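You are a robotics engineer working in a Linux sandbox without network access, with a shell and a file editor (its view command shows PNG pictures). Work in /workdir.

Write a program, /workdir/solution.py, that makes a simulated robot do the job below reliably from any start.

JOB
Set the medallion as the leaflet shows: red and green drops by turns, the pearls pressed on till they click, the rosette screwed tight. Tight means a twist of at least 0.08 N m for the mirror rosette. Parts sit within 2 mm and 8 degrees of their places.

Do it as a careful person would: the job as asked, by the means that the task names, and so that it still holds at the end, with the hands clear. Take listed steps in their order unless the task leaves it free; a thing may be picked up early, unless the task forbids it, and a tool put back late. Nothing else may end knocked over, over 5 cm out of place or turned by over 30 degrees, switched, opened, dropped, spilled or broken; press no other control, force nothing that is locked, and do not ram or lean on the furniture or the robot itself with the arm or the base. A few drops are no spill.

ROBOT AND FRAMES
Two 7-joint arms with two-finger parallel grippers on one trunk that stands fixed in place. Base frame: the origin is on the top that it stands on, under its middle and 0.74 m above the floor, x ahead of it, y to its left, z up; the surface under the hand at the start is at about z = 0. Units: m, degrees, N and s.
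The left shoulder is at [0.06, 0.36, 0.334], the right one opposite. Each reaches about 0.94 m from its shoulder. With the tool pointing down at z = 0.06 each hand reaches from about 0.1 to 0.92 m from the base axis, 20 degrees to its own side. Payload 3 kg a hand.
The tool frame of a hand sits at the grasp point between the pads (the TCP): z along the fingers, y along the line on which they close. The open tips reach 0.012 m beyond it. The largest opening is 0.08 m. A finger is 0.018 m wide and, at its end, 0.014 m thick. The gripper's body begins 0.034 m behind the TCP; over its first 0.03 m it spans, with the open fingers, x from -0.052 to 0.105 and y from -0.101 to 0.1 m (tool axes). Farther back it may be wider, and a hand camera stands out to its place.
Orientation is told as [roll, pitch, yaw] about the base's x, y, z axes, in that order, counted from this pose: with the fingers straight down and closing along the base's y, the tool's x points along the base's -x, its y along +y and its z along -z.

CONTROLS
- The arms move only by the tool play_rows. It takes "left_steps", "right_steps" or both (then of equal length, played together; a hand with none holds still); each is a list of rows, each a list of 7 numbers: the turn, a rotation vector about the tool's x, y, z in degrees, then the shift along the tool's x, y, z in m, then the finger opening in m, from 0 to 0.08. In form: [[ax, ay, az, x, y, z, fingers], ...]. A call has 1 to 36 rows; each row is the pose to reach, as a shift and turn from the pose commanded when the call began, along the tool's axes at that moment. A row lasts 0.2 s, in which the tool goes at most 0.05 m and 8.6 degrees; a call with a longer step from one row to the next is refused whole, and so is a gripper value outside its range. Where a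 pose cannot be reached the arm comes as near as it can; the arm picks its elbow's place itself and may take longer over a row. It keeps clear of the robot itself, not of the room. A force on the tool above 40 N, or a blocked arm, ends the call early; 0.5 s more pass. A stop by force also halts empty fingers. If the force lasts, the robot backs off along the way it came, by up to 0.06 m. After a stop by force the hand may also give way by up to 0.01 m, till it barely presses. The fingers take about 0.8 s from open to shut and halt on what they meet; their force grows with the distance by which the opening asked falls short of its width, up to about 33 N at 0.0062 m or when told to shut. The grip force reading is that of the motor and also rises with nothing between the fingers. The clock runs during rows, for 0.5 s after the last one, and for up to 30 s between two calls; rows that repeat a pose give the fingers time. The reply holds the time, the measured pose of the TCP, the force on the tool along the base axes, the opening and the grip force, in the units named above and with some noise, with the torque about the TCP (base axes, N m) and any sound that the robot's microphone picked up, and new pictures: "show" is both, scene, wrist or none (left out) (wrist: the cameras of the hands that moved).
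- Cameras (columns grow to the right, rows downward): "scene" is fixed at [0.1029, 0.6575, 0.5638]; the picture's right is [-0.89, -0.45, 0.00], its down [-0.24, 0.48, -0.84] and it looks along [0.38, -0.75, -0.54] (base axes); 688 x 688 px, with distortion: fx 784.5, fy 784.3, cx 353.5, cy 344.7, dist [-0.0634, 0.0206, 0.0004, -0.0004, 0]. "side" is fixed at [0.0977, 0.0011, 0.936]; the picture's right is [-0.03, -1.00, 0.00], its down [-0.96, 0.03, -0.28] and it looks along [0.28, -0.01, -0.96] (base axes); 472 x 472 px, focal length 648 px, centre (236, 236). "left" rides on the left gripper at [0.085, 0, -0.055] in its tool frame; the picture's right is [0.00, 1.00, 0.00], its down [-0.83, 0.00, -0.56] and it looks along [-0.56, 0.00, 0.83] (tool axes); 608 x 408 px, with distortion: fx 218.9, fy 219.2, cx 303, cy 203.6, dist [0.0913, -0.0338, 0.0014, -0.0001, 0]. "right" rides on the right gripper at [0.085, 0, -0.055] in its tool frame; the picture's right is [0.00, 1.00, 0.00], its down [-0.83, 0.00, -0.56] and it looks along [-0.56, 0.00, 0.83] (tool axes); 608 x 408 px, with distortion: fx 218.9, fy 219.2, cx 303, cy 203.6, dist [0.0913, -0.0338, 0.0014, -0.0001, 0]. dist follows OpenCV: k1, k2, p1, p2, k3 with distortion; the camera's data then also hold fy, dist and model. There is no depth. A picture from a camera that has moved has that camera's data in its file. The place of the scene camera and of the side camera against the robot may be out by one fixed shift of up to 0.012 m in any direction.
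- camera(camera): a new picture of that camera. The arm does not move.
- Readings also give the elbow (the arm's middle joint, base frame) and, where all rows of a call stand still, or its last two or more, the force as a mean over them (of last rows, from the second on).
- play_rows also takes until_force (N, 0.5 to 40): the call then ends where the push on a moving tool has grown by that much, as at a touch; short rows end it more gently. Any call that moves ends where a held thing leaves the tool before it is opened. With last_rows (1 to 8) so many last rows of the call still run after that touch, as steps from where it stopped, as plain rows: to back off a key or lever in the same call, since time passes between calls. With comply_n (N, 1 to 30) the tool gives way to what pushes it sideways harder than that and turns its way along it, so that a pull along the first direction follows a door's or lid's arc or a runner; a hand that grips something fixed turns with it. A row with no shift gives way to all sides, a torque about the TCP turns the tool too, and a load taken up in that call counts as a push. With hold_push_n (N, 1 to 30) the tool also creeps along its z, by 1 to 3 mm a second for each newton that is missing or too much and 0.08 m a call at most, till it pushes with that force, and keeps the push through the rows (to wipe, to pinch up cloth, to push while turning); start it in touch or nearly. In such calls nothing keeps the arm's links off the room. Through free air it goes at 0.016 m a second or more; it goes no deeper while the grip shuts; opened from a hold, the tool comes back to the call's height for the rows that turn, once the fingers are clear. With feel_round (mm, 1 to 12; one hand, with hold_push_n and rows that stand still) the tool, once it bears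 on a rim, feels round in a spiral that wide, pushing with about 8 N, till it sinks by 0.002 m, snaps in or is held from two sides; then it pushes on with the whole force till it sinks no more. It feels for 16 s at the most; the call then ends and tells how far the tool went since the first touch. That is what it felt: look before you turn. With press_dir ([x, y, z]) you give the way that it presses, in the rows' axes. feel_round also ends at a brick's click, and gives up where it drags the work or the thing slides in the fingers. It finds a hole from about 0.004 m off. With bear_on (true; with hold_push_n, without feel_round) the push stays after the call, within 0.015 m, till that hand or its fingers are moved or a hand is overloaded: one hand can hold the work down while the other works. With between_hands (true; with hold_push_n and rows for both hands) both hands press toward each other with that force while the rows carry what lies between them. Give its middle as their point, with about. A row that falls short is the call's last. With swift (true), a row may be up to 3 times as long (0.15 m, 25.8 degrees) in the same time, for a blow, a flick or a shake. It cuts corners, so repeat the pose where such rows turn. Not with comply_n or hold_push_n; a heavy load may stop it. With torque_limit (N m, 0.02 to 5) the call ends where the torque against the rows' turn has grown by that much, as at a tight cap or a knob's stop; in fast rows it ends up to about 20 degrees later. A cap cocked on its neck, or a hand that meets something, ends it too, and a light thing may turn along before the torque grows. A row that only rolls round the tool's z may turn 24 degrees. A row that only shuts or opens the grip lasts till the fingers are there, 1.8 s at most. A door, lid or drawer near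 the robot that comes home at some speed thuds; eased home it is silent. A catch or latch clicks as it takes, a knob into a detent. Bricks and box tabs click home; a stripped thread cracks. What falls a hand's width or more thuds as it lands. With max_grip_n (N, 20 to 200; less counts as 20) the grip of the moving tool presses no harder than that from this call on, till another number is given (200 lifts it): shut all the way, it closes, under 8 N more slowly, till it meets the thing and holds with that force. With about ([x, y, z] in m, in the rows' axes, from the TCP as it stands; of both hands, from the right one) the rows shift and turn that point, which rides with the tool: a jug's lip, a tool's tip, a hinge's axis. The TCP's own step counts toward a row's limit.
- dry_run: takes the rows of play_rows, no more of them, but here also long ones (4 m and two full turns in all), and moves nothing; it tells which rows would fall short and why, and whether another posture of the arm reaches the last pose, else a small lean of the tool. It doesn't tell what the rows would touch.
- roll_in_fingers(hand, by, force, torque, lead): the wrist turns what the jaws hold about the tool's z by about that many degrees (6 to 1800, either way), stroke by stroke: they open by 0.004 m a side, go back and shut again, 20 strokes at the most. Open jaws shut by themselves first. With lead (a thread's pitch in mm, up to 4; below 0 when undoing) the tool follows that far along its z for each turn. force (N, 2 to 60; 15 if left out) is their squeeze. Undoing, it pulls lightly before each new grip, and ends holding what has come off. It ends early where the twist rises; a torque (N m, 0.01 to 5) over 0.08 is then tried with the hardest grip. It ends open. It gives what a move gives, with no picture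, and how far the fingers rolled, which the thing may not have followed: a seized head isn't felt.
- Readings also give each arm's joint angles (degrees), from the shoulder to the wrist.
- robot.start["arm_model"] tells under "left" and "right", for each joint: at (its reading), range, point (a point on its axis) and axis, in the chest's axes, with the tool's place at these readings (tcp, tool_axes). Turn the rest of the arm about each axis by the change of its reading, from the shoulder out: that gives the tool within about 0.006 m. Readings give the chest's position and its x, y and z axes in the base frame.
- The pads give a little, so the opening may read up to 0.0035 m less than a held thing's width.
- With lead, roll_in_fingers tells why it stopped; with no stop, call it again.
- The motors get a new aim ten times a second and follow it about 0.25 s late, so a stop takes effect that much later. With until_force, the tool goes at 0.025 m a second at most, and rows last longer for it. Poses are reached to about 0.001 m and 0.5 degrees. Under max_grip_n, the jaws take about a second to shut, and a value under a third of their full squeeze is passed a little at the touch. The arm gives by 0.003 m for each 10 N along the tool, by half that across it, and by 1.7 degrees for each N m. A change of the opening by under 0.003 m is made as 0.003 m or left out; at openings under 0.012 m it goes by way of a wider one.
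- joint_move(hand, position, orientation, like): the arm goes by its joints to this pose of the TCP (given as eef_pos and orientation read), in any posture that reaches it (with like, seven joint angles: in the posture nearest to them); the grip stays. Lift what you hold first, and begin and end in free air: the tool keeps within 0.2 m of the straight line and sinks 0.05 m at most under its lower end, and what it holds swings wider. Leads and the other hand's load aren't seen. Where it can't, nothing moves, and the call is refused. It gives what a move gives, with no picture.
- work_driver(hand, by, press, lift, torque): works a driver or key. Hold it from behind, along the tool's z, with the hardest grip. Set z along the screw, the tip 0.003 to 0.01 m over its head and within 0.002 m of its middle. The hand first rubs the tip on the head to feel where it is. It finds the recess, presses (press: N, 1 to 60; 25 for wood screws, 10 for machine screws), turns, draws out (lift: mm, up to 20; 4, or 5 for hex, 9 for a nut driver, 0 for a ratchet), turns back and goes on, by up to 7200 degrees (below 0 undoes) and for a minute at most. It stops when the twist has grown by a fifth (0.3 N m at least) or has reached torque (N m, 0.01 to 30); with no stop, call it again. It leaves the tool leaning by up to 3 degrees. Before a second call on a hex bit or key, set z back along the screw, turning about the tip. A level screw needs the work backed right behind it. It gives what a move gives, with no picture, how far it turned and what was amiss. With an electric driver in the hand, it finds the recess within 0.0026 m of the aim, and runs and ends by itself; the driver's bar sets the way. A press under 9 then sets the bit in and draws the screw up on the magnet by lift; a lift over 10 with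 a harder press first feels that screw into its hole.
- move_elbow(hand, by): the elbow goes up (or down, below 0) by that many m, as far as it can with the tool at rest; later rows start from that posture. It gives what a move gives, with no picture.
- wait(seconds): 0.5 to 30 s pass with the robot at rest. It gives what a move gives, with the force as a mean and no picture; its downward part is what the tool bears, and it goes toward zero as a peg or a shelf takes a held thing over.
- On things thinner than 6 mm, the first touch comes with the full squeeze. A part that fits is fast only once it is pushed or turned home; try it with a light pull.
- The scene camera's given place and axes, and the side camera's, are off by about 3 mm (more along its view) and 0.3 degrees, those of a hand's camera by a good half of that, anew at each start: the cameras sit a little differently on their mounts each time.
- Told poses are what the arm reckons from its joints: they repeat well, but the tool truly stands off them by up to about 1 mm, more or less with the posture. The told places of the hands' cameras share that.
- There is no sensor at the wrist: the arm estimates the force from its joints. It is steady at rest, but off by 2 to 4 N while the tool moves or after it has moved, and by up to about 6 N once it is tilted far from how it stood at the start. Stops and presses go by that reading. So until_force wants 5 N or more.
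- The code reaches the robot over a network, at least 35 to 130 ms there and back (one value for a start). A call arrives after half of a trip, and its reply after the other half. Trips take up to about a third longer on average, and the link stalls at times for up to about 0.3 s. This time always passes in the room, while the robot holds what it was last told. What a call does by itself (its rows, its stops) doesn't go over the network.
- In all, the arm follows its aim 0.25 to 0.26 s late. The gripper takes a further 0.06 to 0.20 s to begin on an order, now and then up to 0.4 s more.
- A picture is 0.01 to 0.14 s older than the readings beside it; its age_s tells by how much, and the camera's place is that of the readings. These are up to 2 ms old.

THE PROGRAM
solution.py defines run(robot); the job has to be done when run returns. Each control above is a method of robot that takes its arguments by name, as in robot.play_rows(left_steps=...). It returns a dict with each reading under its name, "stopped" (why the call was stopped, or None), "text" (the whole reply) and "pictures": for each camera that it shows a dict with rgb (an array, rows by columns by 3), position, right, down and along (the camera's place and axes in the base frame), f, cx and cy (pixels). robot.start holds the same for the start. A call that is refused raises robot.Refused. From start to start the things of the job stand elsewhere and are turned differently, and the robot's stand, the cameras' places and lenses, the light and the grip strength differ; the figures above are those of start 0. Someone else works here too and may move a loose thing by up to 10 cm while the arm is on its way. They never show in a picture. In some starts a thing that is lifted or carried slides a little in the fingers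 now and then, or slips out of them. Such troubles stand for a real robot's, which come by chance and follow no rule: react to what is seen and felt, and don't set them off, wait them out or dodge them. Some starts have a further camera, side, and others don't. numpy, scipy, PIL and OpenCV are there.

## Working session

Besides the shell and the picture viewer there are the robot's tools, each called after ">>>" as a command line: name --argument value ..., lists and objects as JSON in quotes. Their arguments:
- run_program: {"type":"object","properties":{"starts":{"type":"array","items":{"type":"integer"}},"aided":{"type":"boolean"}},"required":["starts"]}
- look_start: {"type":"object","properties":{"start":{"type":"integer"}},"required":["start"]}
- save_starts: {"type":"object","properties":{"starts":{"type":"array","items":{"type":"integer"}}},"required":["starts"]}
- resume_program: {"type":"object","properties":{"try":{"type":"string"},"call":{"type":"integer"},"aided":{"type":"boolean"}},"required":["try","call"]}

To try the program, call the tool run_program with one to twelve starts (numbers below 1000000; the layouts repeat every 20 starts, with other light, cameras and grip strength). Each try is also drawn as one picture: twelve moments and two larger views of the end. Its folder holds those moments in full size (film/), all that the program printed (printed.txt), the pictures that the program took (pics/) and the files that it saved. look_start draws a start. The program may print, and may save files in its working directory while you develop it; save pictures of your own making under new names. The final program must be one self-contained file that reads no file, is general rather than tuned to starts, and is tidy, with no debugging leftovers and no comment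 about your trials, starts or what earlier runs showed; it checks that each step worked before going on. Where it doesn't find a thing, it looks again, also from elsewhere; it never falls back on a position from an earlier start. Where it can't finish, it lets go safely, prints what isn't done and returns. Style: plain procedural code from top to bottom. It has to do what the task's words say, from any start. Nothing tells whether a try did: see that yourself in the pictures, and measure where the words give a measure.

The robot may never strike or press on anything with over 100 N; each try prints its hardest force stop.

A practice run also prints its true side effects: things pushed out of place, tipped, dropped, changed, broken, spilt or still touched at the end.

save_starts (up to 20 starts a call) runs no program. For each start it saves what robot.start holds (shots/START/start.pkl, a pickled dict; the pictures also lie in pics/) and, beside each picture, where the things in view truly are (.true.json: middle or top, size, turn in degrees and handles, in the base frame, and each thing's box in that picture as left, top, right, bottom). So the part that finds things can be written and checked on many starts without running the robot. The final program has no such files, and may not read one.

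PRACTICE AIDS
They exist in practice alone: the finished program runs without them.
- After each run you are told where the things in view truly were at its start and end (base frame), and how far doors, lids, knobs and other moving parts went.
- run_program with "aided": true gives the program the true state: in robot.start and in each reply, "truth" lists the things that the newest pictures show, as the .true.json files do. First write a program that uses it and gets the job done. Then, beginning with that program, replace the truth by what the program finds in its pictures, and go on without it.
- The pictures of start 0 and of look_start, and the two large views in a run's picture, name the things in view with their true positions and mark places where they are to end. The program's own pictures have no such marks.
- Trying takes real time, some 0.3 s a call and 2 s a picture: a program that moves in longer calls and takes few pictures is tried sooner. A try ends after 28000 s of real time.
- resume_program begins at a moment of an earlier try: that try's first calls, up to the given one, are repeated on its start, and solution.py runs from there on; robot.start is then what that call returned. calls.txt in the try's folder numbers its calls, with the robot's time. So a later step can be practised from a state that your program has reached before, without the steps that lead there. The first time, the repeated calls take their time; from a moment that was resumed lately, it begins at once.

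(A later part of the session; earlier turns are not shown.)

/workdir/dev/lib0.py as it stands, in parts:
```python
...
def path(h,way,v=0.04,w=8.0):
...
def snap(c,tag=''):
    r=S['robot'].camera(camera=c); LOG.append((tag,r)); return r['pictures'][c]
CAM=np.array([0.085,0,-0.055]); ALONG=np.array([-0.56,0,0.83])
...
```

```bash
cd /workdir; ls runs/002_start0 runs/002_start0/*/; cut -c1-260 runs/002_start0/printed.txt; cat runs/002_start0/calls.txt | cut -c1-200 | head
```

```text
runs/002_start0:
calls.txt
film
film.png
log.pkl
pics
printed.txt
solution.py

runs/002_start0/film/:
00_0s.png
01_3s.png
02_3s.png
03_9s.png
04_14s.png
05_20s.png
06_20s.png
07_26s.png
08_32s.png
09_42s.png
10_42s.png
11_44s.png

runs/002_start0/pics/:
000_left.json
000_left.png
000_right.json
000_right.png
000_scene.json
000_scene.png
000_side.json
000_side.png
002_right.json
002_right.png
002_scene.json
002_scene.png
003_right.json
003_right.png
004_right.json
004_right.png
005_right.json
005_right.png
006_right.json
006_right.png
008_right.json
008_right.png
009_right.json
009_right.png
010_right.json
010_right.png
012_right.json
012_right.png
013_right.json
013_right.png
014_right.json
014_right.png
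015_right.json
015_right.png
019_right.json
019_right.png
021_right.json
021_right.png
023_right.json
023_right.png
025_right.json
025_right.png
026_right.json
026_right.png
028_right.json
028_right.png
029_right.json
029_right.png
030_right.json
030_right.png
032_right.json
032_right.png
['Refused', 'start']
 left t 2.0 p [0.3503 0.3493 0.2999] err [ 0.3 -0.7 -0.1] [-0.2 -0.2 -0. ] F [0.7, -0.2, 2.5] w 0.08 J [7.7, -47.8, -5.7, 164.6, -4.5, 62.9, 5.9] None
leaf right t 3.5 p [ 0.3994 -0.0569  0.2502] err [-0.6  0.1  0.2] [-0.45  0.2  -0.31] F [0.3, -1.0, 0.5] w 0.08 J [9.5, -17.9, 35.7, 154.1, -18.5, 24.3, 61.5] None
leaf right t 5.1 p [ 0.4999 -0.1704  0.1394] err [-0.1 -0.4 -0.6] [-0.18  0.1  -0.18] F [-0.1, 1.1, 0.5] w 0.08 J [-17.9, 9.5, 34.2, 145.7, -79.7, 11.9, 91.9] None
leaf right t 6.6 p [ 0.4995 -0.0393  0.1401] err [-0.5  0.7  0.1] [-0.36  0.1  -0.17] F [0.9, 0.0, -0.3] w 0.08 J [-5.0, 19.1, 39.7, 133.9, -72.0, 26.2, 96.0] None
leaf right t 7.8 p [0.4998 0.0794 0.1387] err [-0.2 -0.6 -1.3] [-0.45  0.2  -0.31] F [0.7, -1.4, 0.1] w 0.08 J [6.8, 31.9, 42.0, 117.5, -69.8, 39.8, 98.1] None
leaf right t 9.1 p [0.5503 0.0392 0.2297] err [ 0.3 -0.8 -0.3] [-0.18  0.2  -0.08] F [-0.8, 2.2, -0.7] w 0.08 J [-4.0, 22.1, 47.5, 117.8, -54.8, 39.6, 80.2] None
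leaf right t 10.8 p [ 0.55   -0.1408  0.2296] err [ 0.  -0.8 -0.4] [ 0.  -0.1 -0. ] F [0.7, 1.5, -1.0] w 0.08 J [-26.5, 0.9, 49.1, 141.7, -35.6, 17.4, 54.6] None
over right t 12.5 p [ 0.3993 -0.0398  0.2   ] err [-0.7  0.2  0. ] [ 0.  -0.1 -0. ] F [0.5, -0.6, -0.6] w 0.08 J [-11.7, -3.4, 55.3, 142.7, 4.2, 39.2, 40.2] None
frame right t 14.1 p [ 0.3698 -0.0405  0.0647] err [-0.2 -0.5 -0.3] [ 0.  -0.1  0.1] F [-1.5, -0.4, 1.0] w 0.08 J [1.4, 21.7, 38.0, 144.9, -37.9, 21.9, 73.1] None
frame right t 15.0 p [ 0.3297 -0.0399  0.065 ] err [-0.3  0.1  0. ] [ 0.  -0.2 -0. ] F [0.2, 0.4, -0.3] w 0.08 J [4.0, 18.6, 38.6, 149.8, -38.0, 19.1, 77.4] None
frame right t 16.0 p [ 0.4002 -0.0407  0.0643] err [ 0.2 -0.7 -0.7] [-0.   0.1  0.1] F [-1.4, -0.1, -0.3] w 0.08 J [-0.3, 24.4, 37.8, 140.8, -37.8, 24.3, 70.1] None
frame right t 17.4 p [ 0.4196 -0.0406  0.0794] err [-0.4 -0.6 -0.6] [ 0.09  0.1  -0.13] F [-2.7, 0.2, -2.1] w 0.08 J [-12.2, 33.4, 48.7, 128.7, -17.9, 46.7, 49.7] None
frame right t 19.1 p [ 0.3695 -0.0406  0.0701] err [-0.5 -0.6  0.1] [ 0.19 -0.3   0.15] F [1.0, 0.4, 0.4] w 0.08 J [20.4, 16.9, 19.6, 146.0, -69.6, 15.9, 105.7] None
frame right t 20.2 p [ 0.369  -0.0401  0.0895] err [-1.  -0.1 -0.5] [-0.1 -0.1  0.1] F [0.0, 0.1, -1.4] w 0.08 J [2.2, 15.8, 39.3, 146.6, -26.3, 23.2, 64.8] None
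stone right t 21.7 p [0.3696 0.0897 0.0892] err [-0.4 -0.3 -0.8] [-0.2 -0.  -0. ] F [-1.3, -0.7, 0.2] w 0.08 J [17.4, 29.2, 36.3, 126.2, -31.5, 33.8, 77.1] None
stone right t 22.7 p [0.3791 0.09   0.0392] err [-0.9  0.  -0.8] [-0.1 -0.   0.1] F [0.6, -0.1, 0.5] w 0.08 J [21.7, 36.1, 30.2, 123.2, -36.8, 29.7, 79.8] None
stone right t 23.8 p [0.3794 0.0892 0.0992] err [-0.6 -0.8 -0.8] [-0.1 -0.1 -0. ] F [0.2, -0.1, -0.5] w 0.08 J [15.5, 28.7, 37.8, 125.5, -31.0, 35.1, 75.9] None
ros right t 25.9 p [ 0.4796 -0.1505  0.0999] err [-0.4 -0.5 -0.1] [-0.  -0.2 -0.2] F [-0.8, 1.5, -0.4] w 0.08 J [-6.0, 14.3, 27.5, 146.2, -41.8, 15.2, 60.3] None
ros right t 26.9 p [ 0.486  -0.151   0.0492] err [ 0.  -1.  -0.8] [-0.1  -0.2  -0.32] F [-0.5, 2.0, 1.4] w 0.08 J [2.6, 23.6, 16.4, 141.1, -56.6, 11.5, 72.6] None
ros right t 28.2 p [ 0.3996 -0.1506  0.0996] err [-0.4 -0.6 -0.4] [-0.  -0.2 -0.2] F [1.0, 1.1, -0.6] w 0.08 J [-17.6, 6.9, 46.1, 156.1, -15.1, 19.6, 42.7] None
pearl right t 30.0 p [ 0.2277 -0.0764  0.0997] err [-0.3 -0.4 -0.3] [-0.1 -0.2 -0.2] F [0.8, -0.2, 0.5] w 0.08 J [3.7, -7.4, 62.2, 167.9, 22.4, 16.8, 44.4] None
pearl right t 31.8 p [ 0.2277 -0.0756  0.0345] err [-0.3  0.4 -0.5] [-0.  -0.1 -0.1] F [-1.3, -0.6, -0.1] w 0.08 J [19.9, 16.6, 25.3, 160.6, -59.2, 8.3, 103.4] None
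pearl right t 34.0 p [ 0.2275 -0.0766  0.0343] err [-0.5 -0.6 -0.7] [-0.05 -0.09  0.1 ] F [-0.2, 0.7, 0.5] w 0.08 J [10.2, 18.6, 33.6, 159.6, -66.0, 11.2, 47.8] None
pearl right t 36.3 p [ 0.2281 -0.0757  0.0341] err [ 0.1  0.3 -0.9] [ 0.05 -0.09  0.1 ] F [-0.6, 0.0, -0.3] w 0.08 J [0.6, 21.6, 42.0, 158.7, -71.7, 15.1, -8.5] None
pearl right t 41.5 p [ 0.2277 -0.076   0.0349] err [-0.3  0.  -0.1] [ 0.16  0.32 -0.1 ] F [-1.4, 0.8, -0.6] w 0.08 J [57.7, 12.8, 1.4, 165.9, -0.1, 1.4, 119.3] None
pearl right t 43.8 p [ 0.2279 -0.0757  0.1498] err [-0.1  0.3 -0.2] [0.1 0.  0.1] F [-0.9, 1.2, -1.6] w 0.08 J [62.6, -15.9, -3.8, 168.6, -2.2, 27.2, 60.8] None
t: 43.8
left_eef_pos: [0.3501, 0.3496, 0.3]
left_orientation: [0.0, 0.1, 0.0]
left_force: [0.7, -0.5, 1.3]
left_wrist_torque: [0.08, 0.05, 0.1]
left_width: 0.08
left_grasp_force: 0.1
left_joint angles: [7.6, -47.6, -5.6, 164.5, -4.6, 63.1, 6.0]
left_elbow: [-0.1149, 0.392, 0.608]
right_eef_pos: [0.2279, -0.0757, 0.1498]
right_orientation: [0.1, 0.0, 0.1]
right_force: [-0.9, 1.2, -1.6]
right_wrist_torque: [-0.2, -0.14, 0.08]
right_width: 0.08
right_grasp_force: 0.0
right_joint angles: [62.6, -15.9, -3.8, 168.6, -2.2, 27.2, 60.8]
right_elbow: [0.0619, -0.369, 0.6611]
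right joints allow a turn about the tool's z of: [100.0, -310.0]
chest position: [-0.0, 0.0001, 0.334]
chest axes: [[1.0, 0.0, 0.0], [0.0, 1.0, 0.0], [0.0, 0.0, 1.0]]
dict_keys(['stopped', 'text', 't', 'left_eef_pos', 'left_orientation', 'left_force', 'left_wrist_torque', 'left_width', 'left_grasp_force', 'left_joint angles', 'left_elbow', 'right_eef_pos', 'right_orientation', 'right_force', 'right_wrist_torque', 'right_wid
[{'name': 'red drop stone', 'centre': [0.365, 0.08, 0.017], 'size': [0.028, 0.017, 0.013], 'yaw': -108.0, 'tilt': 0, 'foot_top_z': [0.01, 0.023]}, {'name': 'green drop stone', 'centre': [0.236, 0.154, 0.017], 'size': [0.028, 0.017, 0.013], 'yaw': -5.0, 'tilt':
1 2.0 s play_rows
2 3.5 s play_rows
3 5.1 s play_rows
4 6.6 s play_rows
5 7.8 s play_rows
6 9.1 s play_rows
7 10.8 s play_rows
8 12.5 s play_rows
9 14.1 s play_rows
10 15.0 s play_rows
```

```bash
cd /workdir; cat > dev/sheet.py <<'E'
import pickle,sys,cv2,numpy as np
def load(run):
    return pickle.load(open(f'/workdir/runs/{run}/log.pkl','rb'))
def pics(run):
    out=[]
    for i,(tag,r) in enumerate(load(run)):
        for c,p in (r.get('pictures') or {}).items():
            out.append((i,tag,c,p,r))
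    return out
def grid(ims,n):
    h=max(i.shape[0] for i in ims); w=max(i.shape[1] for i in ims)
    ims=[cv2.copyMakeBorder(i,0,h-i.shape[0],0,w-i.shape[1],cv2.BORDER_CONSTANT) for i in ims]
    ims=ims+[np.zeros_like(ims[0])]*((-len(ims))%n)
    return np.vstack([np.hstack(ims[i:i+n]) for i in range(0,len(ims),n)])
def lab(im,t):
    im=np.ascontiguousarray(im); cv2.putText(im,t,(3,14),0,0.5,(0,0,0),3); cv2.putText(im,t,(3,14),0,0.5,(255,255,0),1); return im
def save(name,im): cv2.imwrite(f'/workdir/v/{name}.png',im[...,::-1])
E
python3 - <<'E'
import sys; sys.path.insert(0,'dev')
from sheet import *
P=[p for p in pics('002_start0') if p[2]=='right']
save('a',grid([lab(cv2.resize(p[3]['rgb'][::-1,::-1],None,fx=1.6,fy=1.6,interpolation=cv2.INTER_CUBIC),f'{p[0]} {p[1]}') for p in P[:6]],2))
save('b',grid([lab(cv2.resize(p[3]['rgb'],None,fx=1.6,fy=1.6,interpolation=cv2.INTER_CUBIC),f'{p[0]} {p[1]}') for p in P[6:12]],2))
save('c',grid([lab(cv2.resize(p[3]['rgb'],None,fx=1.1,fy=1.1,interpolation=cv2.INTER_CUBIC),f'{p[0]} {p[1]}') for p in P[12:]],3))
E
```

```text
(no output)
```

View /workdir/v/a.png

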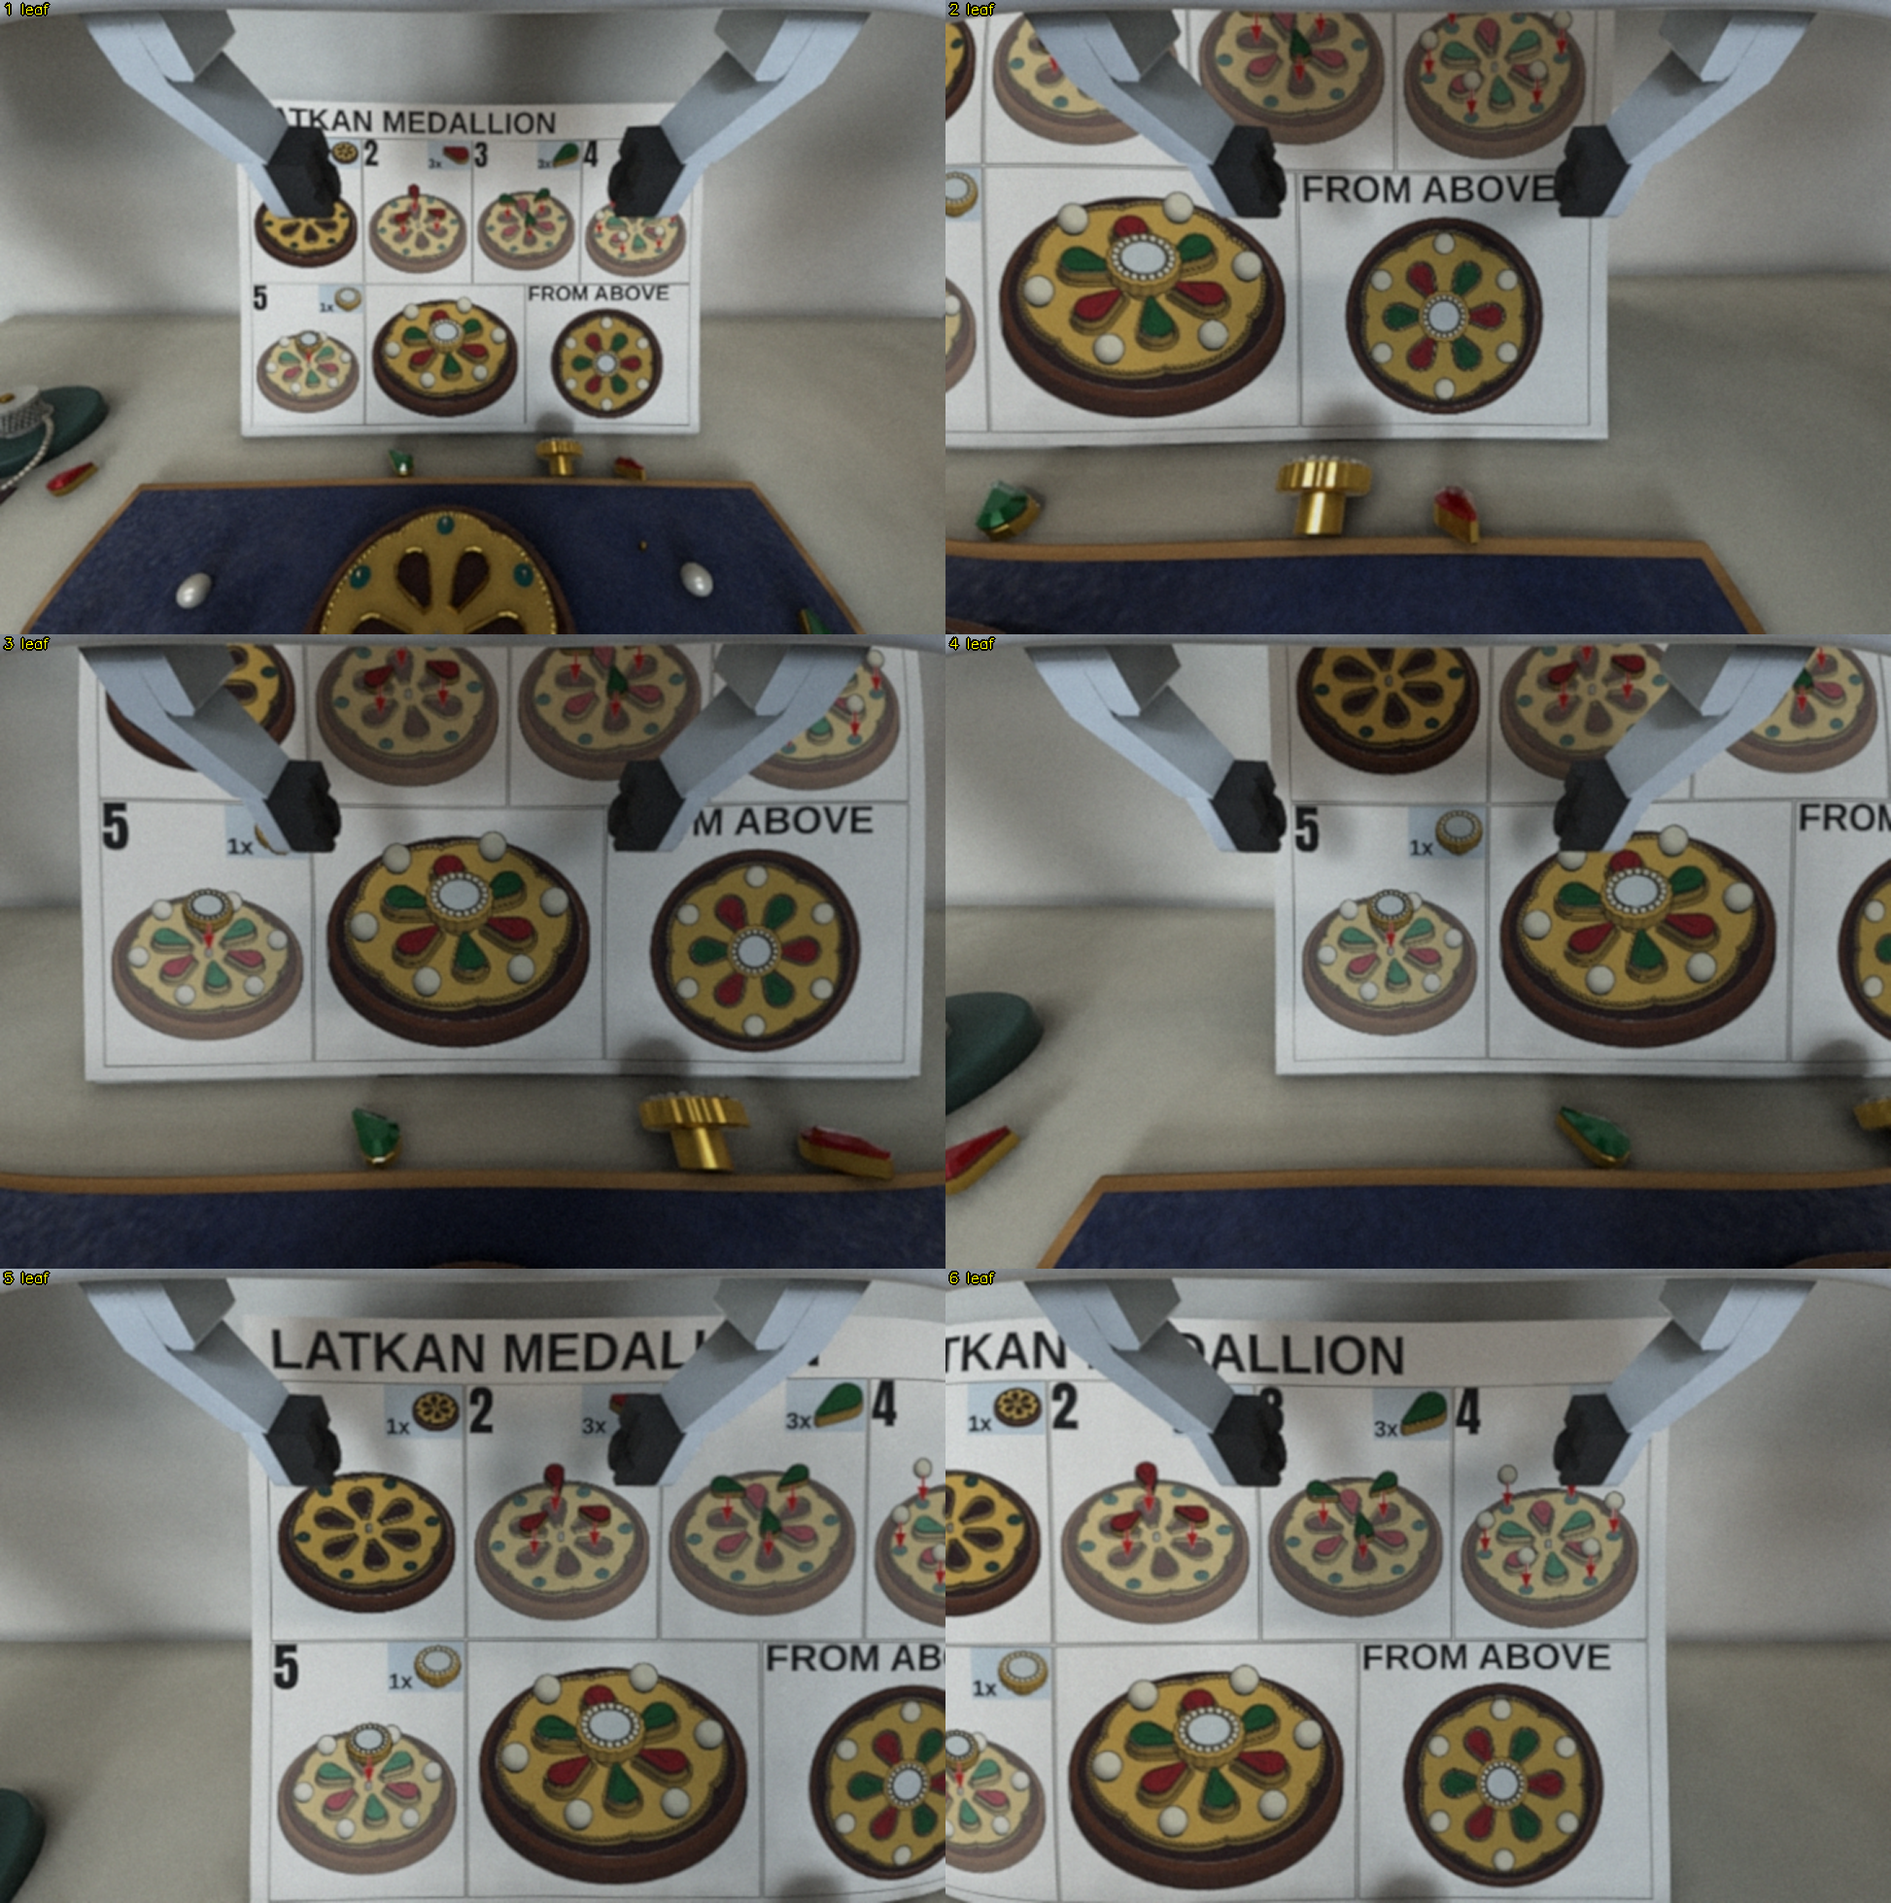

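View /workdir/v/b.png

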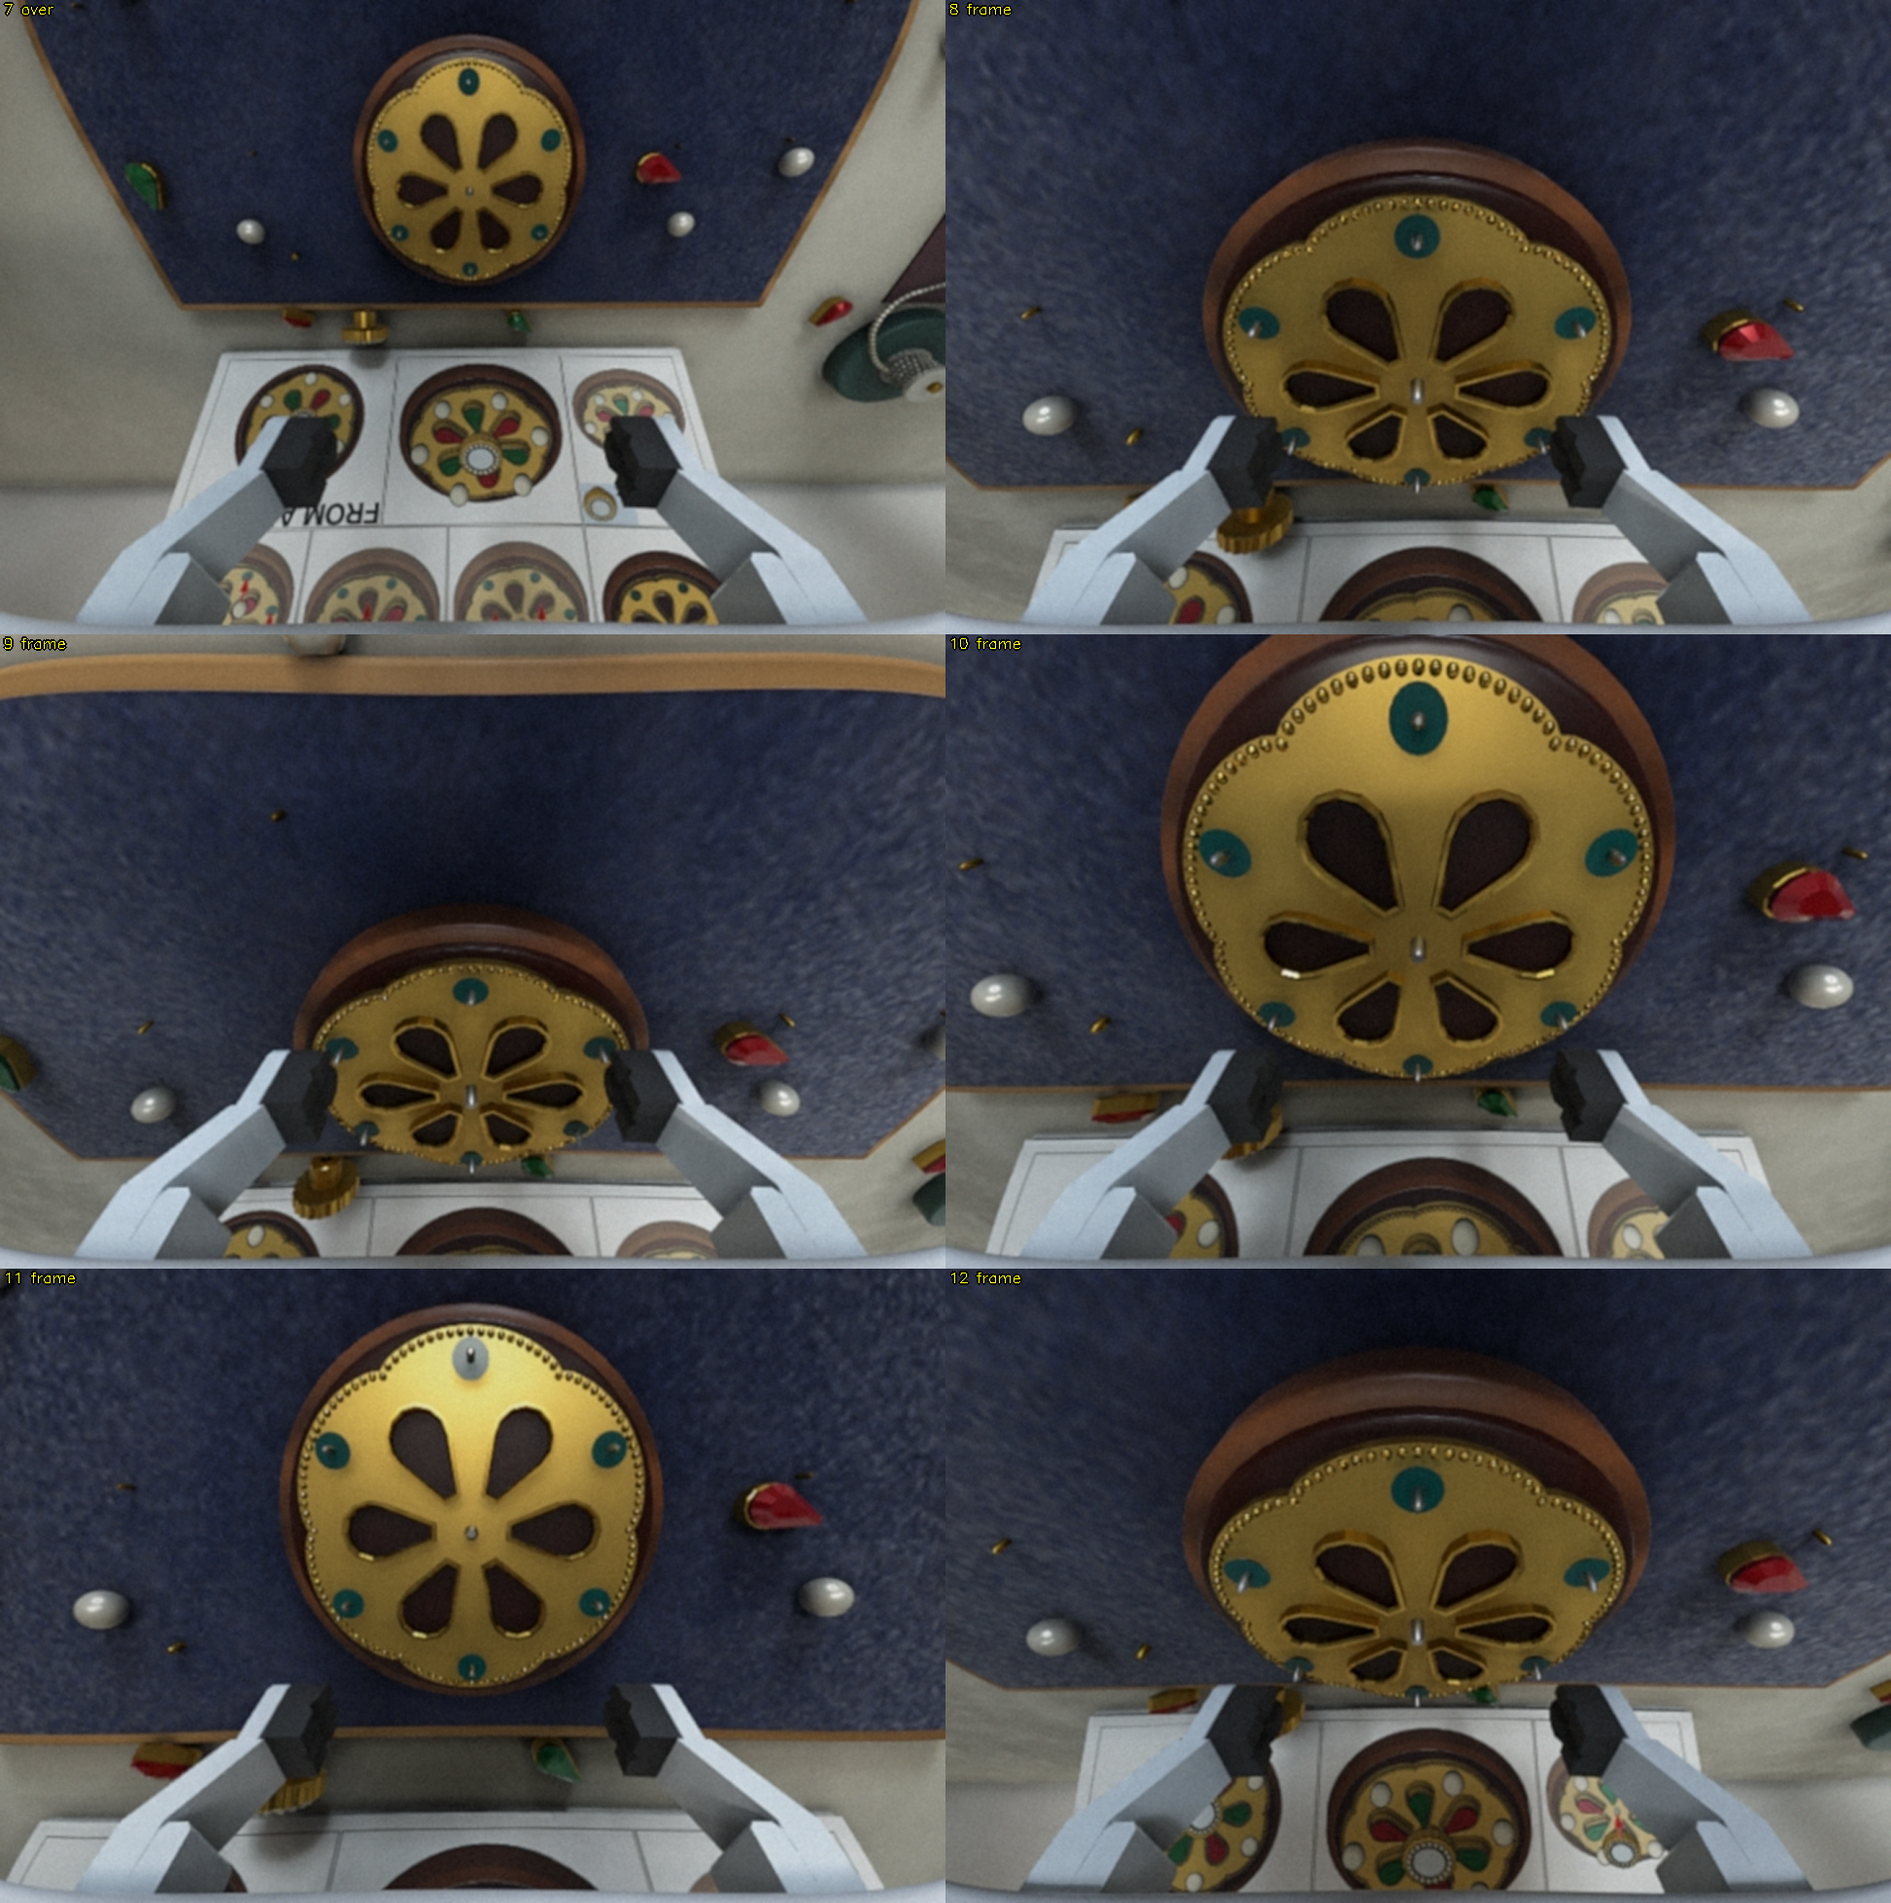

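View /workdir/v/c.png

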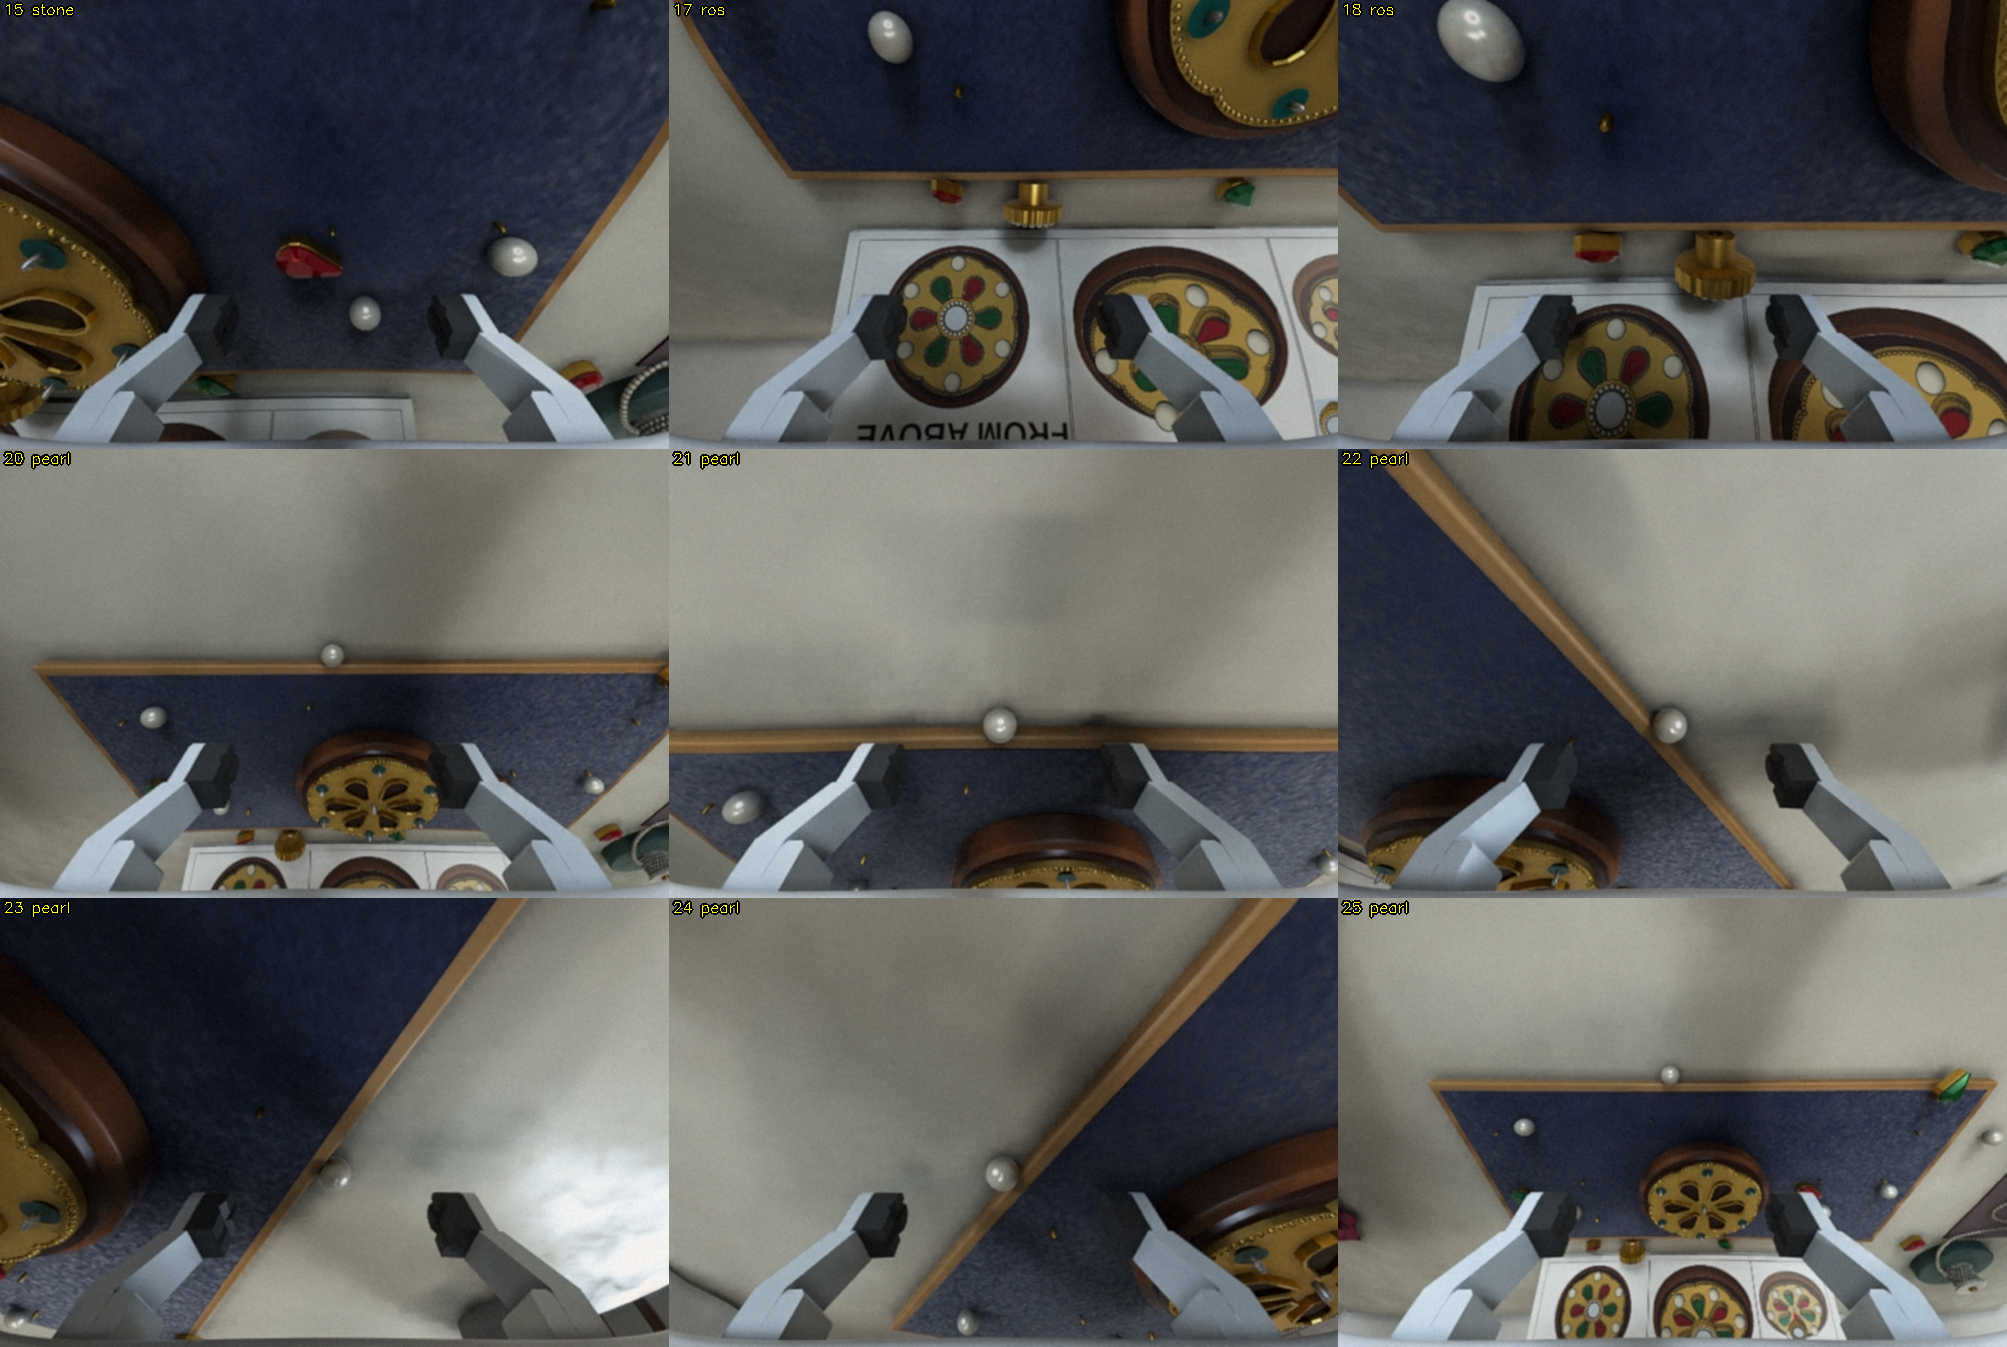

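```bash
cd /workdir; cat >> dev/sheet.py <<'E'
def proj(p,X):
    X=np.asarray(X,float); d=X-p['position']
    z=d@p['along']; x=d@p['right']/z; y=d@p['down']/z
    k1,k2,p1,p2,_=p.get('dist',np.zeros(5)); r2=x*x+y*y; s=1+k1*r2+k2*r2*r2
    return np.stack([p['f']*(x*s+2*p1*x*y+p2*(r2+2*x*x))+p['cx'],p.get('fy',p['f'])*(y*s+p1*(r2+2*y*y)+2*p2*x*y)+p['cy']],-1)
def ray(p,uv):
    uv=np.asarray(uv,float).reshape(-1,1,2)
    K=np.array([[p['f'],0,p['cx']],[0,p.get('fy',p['f']),p['cy']],[0,0,1]])
    n=cv2.undistortPointsIter(uv,K,np.asarray(p.get('dist',np.zeros(5)),float),None,None,(3,50,1e-9)).reshape(-1,2)
    d=n[:,:1]*p['right']+n[:,1:]*p['down']+p['along']
    return d/np.linalg.norm(d,axis=1,keepdims=True)
def plane(p,o,a,b,half,res):
    t=np.arange(-half,half+res/2,res); U,V=np.meshgrid(t,t)
    X=np.asarray(o)+U[...,None]*np.asarray(a)+V[...,None]*np.asarray(b)
    m=proj(p,X).astype(np.float32)
    return cv2.remap(p['rgb'],m[...,0],m[...,1],cv2.INTER_CUBIC)
def facing(p,o,half,res,up=(0,0,1)):
    d=np.asarray(o)-p['position']; d/=np.linalg.norm(d)
    a=np.cross(d,up); a/=np.linalg.norm(a); b=np.cross(d,a)
    return plane(p,o,a,b,half,res)
def tri(ps,uvs):
    A=np.zeros((3,3));b=np.zeros(3)
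    for p,uv in zip(ps,uvs):
        d=ray(p,uv)[0]; M=np.eye(3)-np.outer(d,d); A+=M; b+=M@p['position']
    return np.linalg.solve(A,b)
def ticks(im,half,res,step=0.005):
    im=np.ascontiguousarray(im); n=im.shape[0]
    for k in range(-int(half/step),int(half/step)+1):
        c=int(round((k*step+half)/res)); L=10 if k%2==0 else 5
        cv2.line(im,(c,n-L),(c,n),(0,255,255),1); cv2.line(im,(0,c),(L,c),(0,255,255),1)
    return im
E
python3 - <<'E'
import sys; sys.path.insert(0,'dev')
from sheet import *
P={p[0]:p[3] for p in pics('002_start0') if p[2]=='right'}
# teal discs
obs={}
for i in (7,8,9,10,11,12):
    p=P[i]; im=p['rgb'].astype(float)
    m=((im[...,1]-im[...,0])>15)&((im[...,2]-im[...,0])>10)&(im[...,1]>im[...,2]-12)
    n,L,st,c=cv2.connectedComponentsWithStats(m.astype(np.uint8))
    for k in range(1,n):
        if st[k,4]<30: continue
        pts=np.argwhere(L==k)[:,::-1].astype(np.int32); hull=cv2.convexHull(pts); M=cv2.moments(hull); uv=np.array([M['m10'],M['m01']])/M['m00']
        d=ray(p,uv)[0]; X=p['position']+d*(0.034-p['position'][2])/d[2]
        r=np.hypot(X[0]-.37,X[1]+.04)
        if .045<r<.07: obs.setdefault(int(round(np.degrees(np.arctan2(X[1]+.04,X[0]-.37))/60))%6,[]).append((p,uv))
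for k in sorted(obs):
    X=tri(*zip(*obs[k])); print(k,len(obs[k]),np.round(X*1000,2),np.hypot(X[0]-.37,X[1]+.04),[np.round(proj(p,X)-uv,1).tolist() for p,uv in obs[k]])
E
```

```text
0 2 [423.64 -38.72  35.69] 0.05365578560015947 [[-0.1, 0.0], [0.1, -0.0]]
1 4 [395.88   6.59  36.58] 0.053292731231844706 [[0.4, 0.5], [0.7, 0.1], [-1.1, 0.3], [-0.8, -1.2]]
2 6 [343.08   7.09  36.15] 0.054243597785284536 [[1.0, 0.2], [-0.6, -0.6], [-0.4, 0.3], [-0.9, 0.0], [0.1, -0.8], [-0.5, 0.3]]
3 5 [316.67 -39.11  36.25] 0.05334222421519472 [[1.0, 0.1], [-0.5, -0.8], [-0.6, 0.1], [-0.7, 0.3], [-0.2, 0.4]]
4 6 [343.71 -85.44  35.94] 0.05249928677628595 [[0.5, 0.2], [-0.1, -0.6], [-0.7, 0.1], [0.0, 0.6], [-0.2, -0.2], [0.2, -0.0]]
5 4 [396.65 -85.18  36.18] 0.0524540107135501 [[0.5, 0.5], [-0.5, -0.3], [-0.2, 0.1], [-0.1, -0.7]]
```

```bash
cd /workdir; python3 - <<'E'
import sys; sys.path.insert(0,'dev')
from sheet import *
P={p[0]:p[3] for p in pics('002_start0') if p[2]=='right'}
o=np.array([0.370,-0.0392,0.0361])
ims=[ticks(plane(P[i],o,(0,-1,0),(-1,0,0),0.075,0.00016),0.075,0.00016) for i in (11,10)]
save('a',np.hstack(ims))
E
```

```text
(no output)
```

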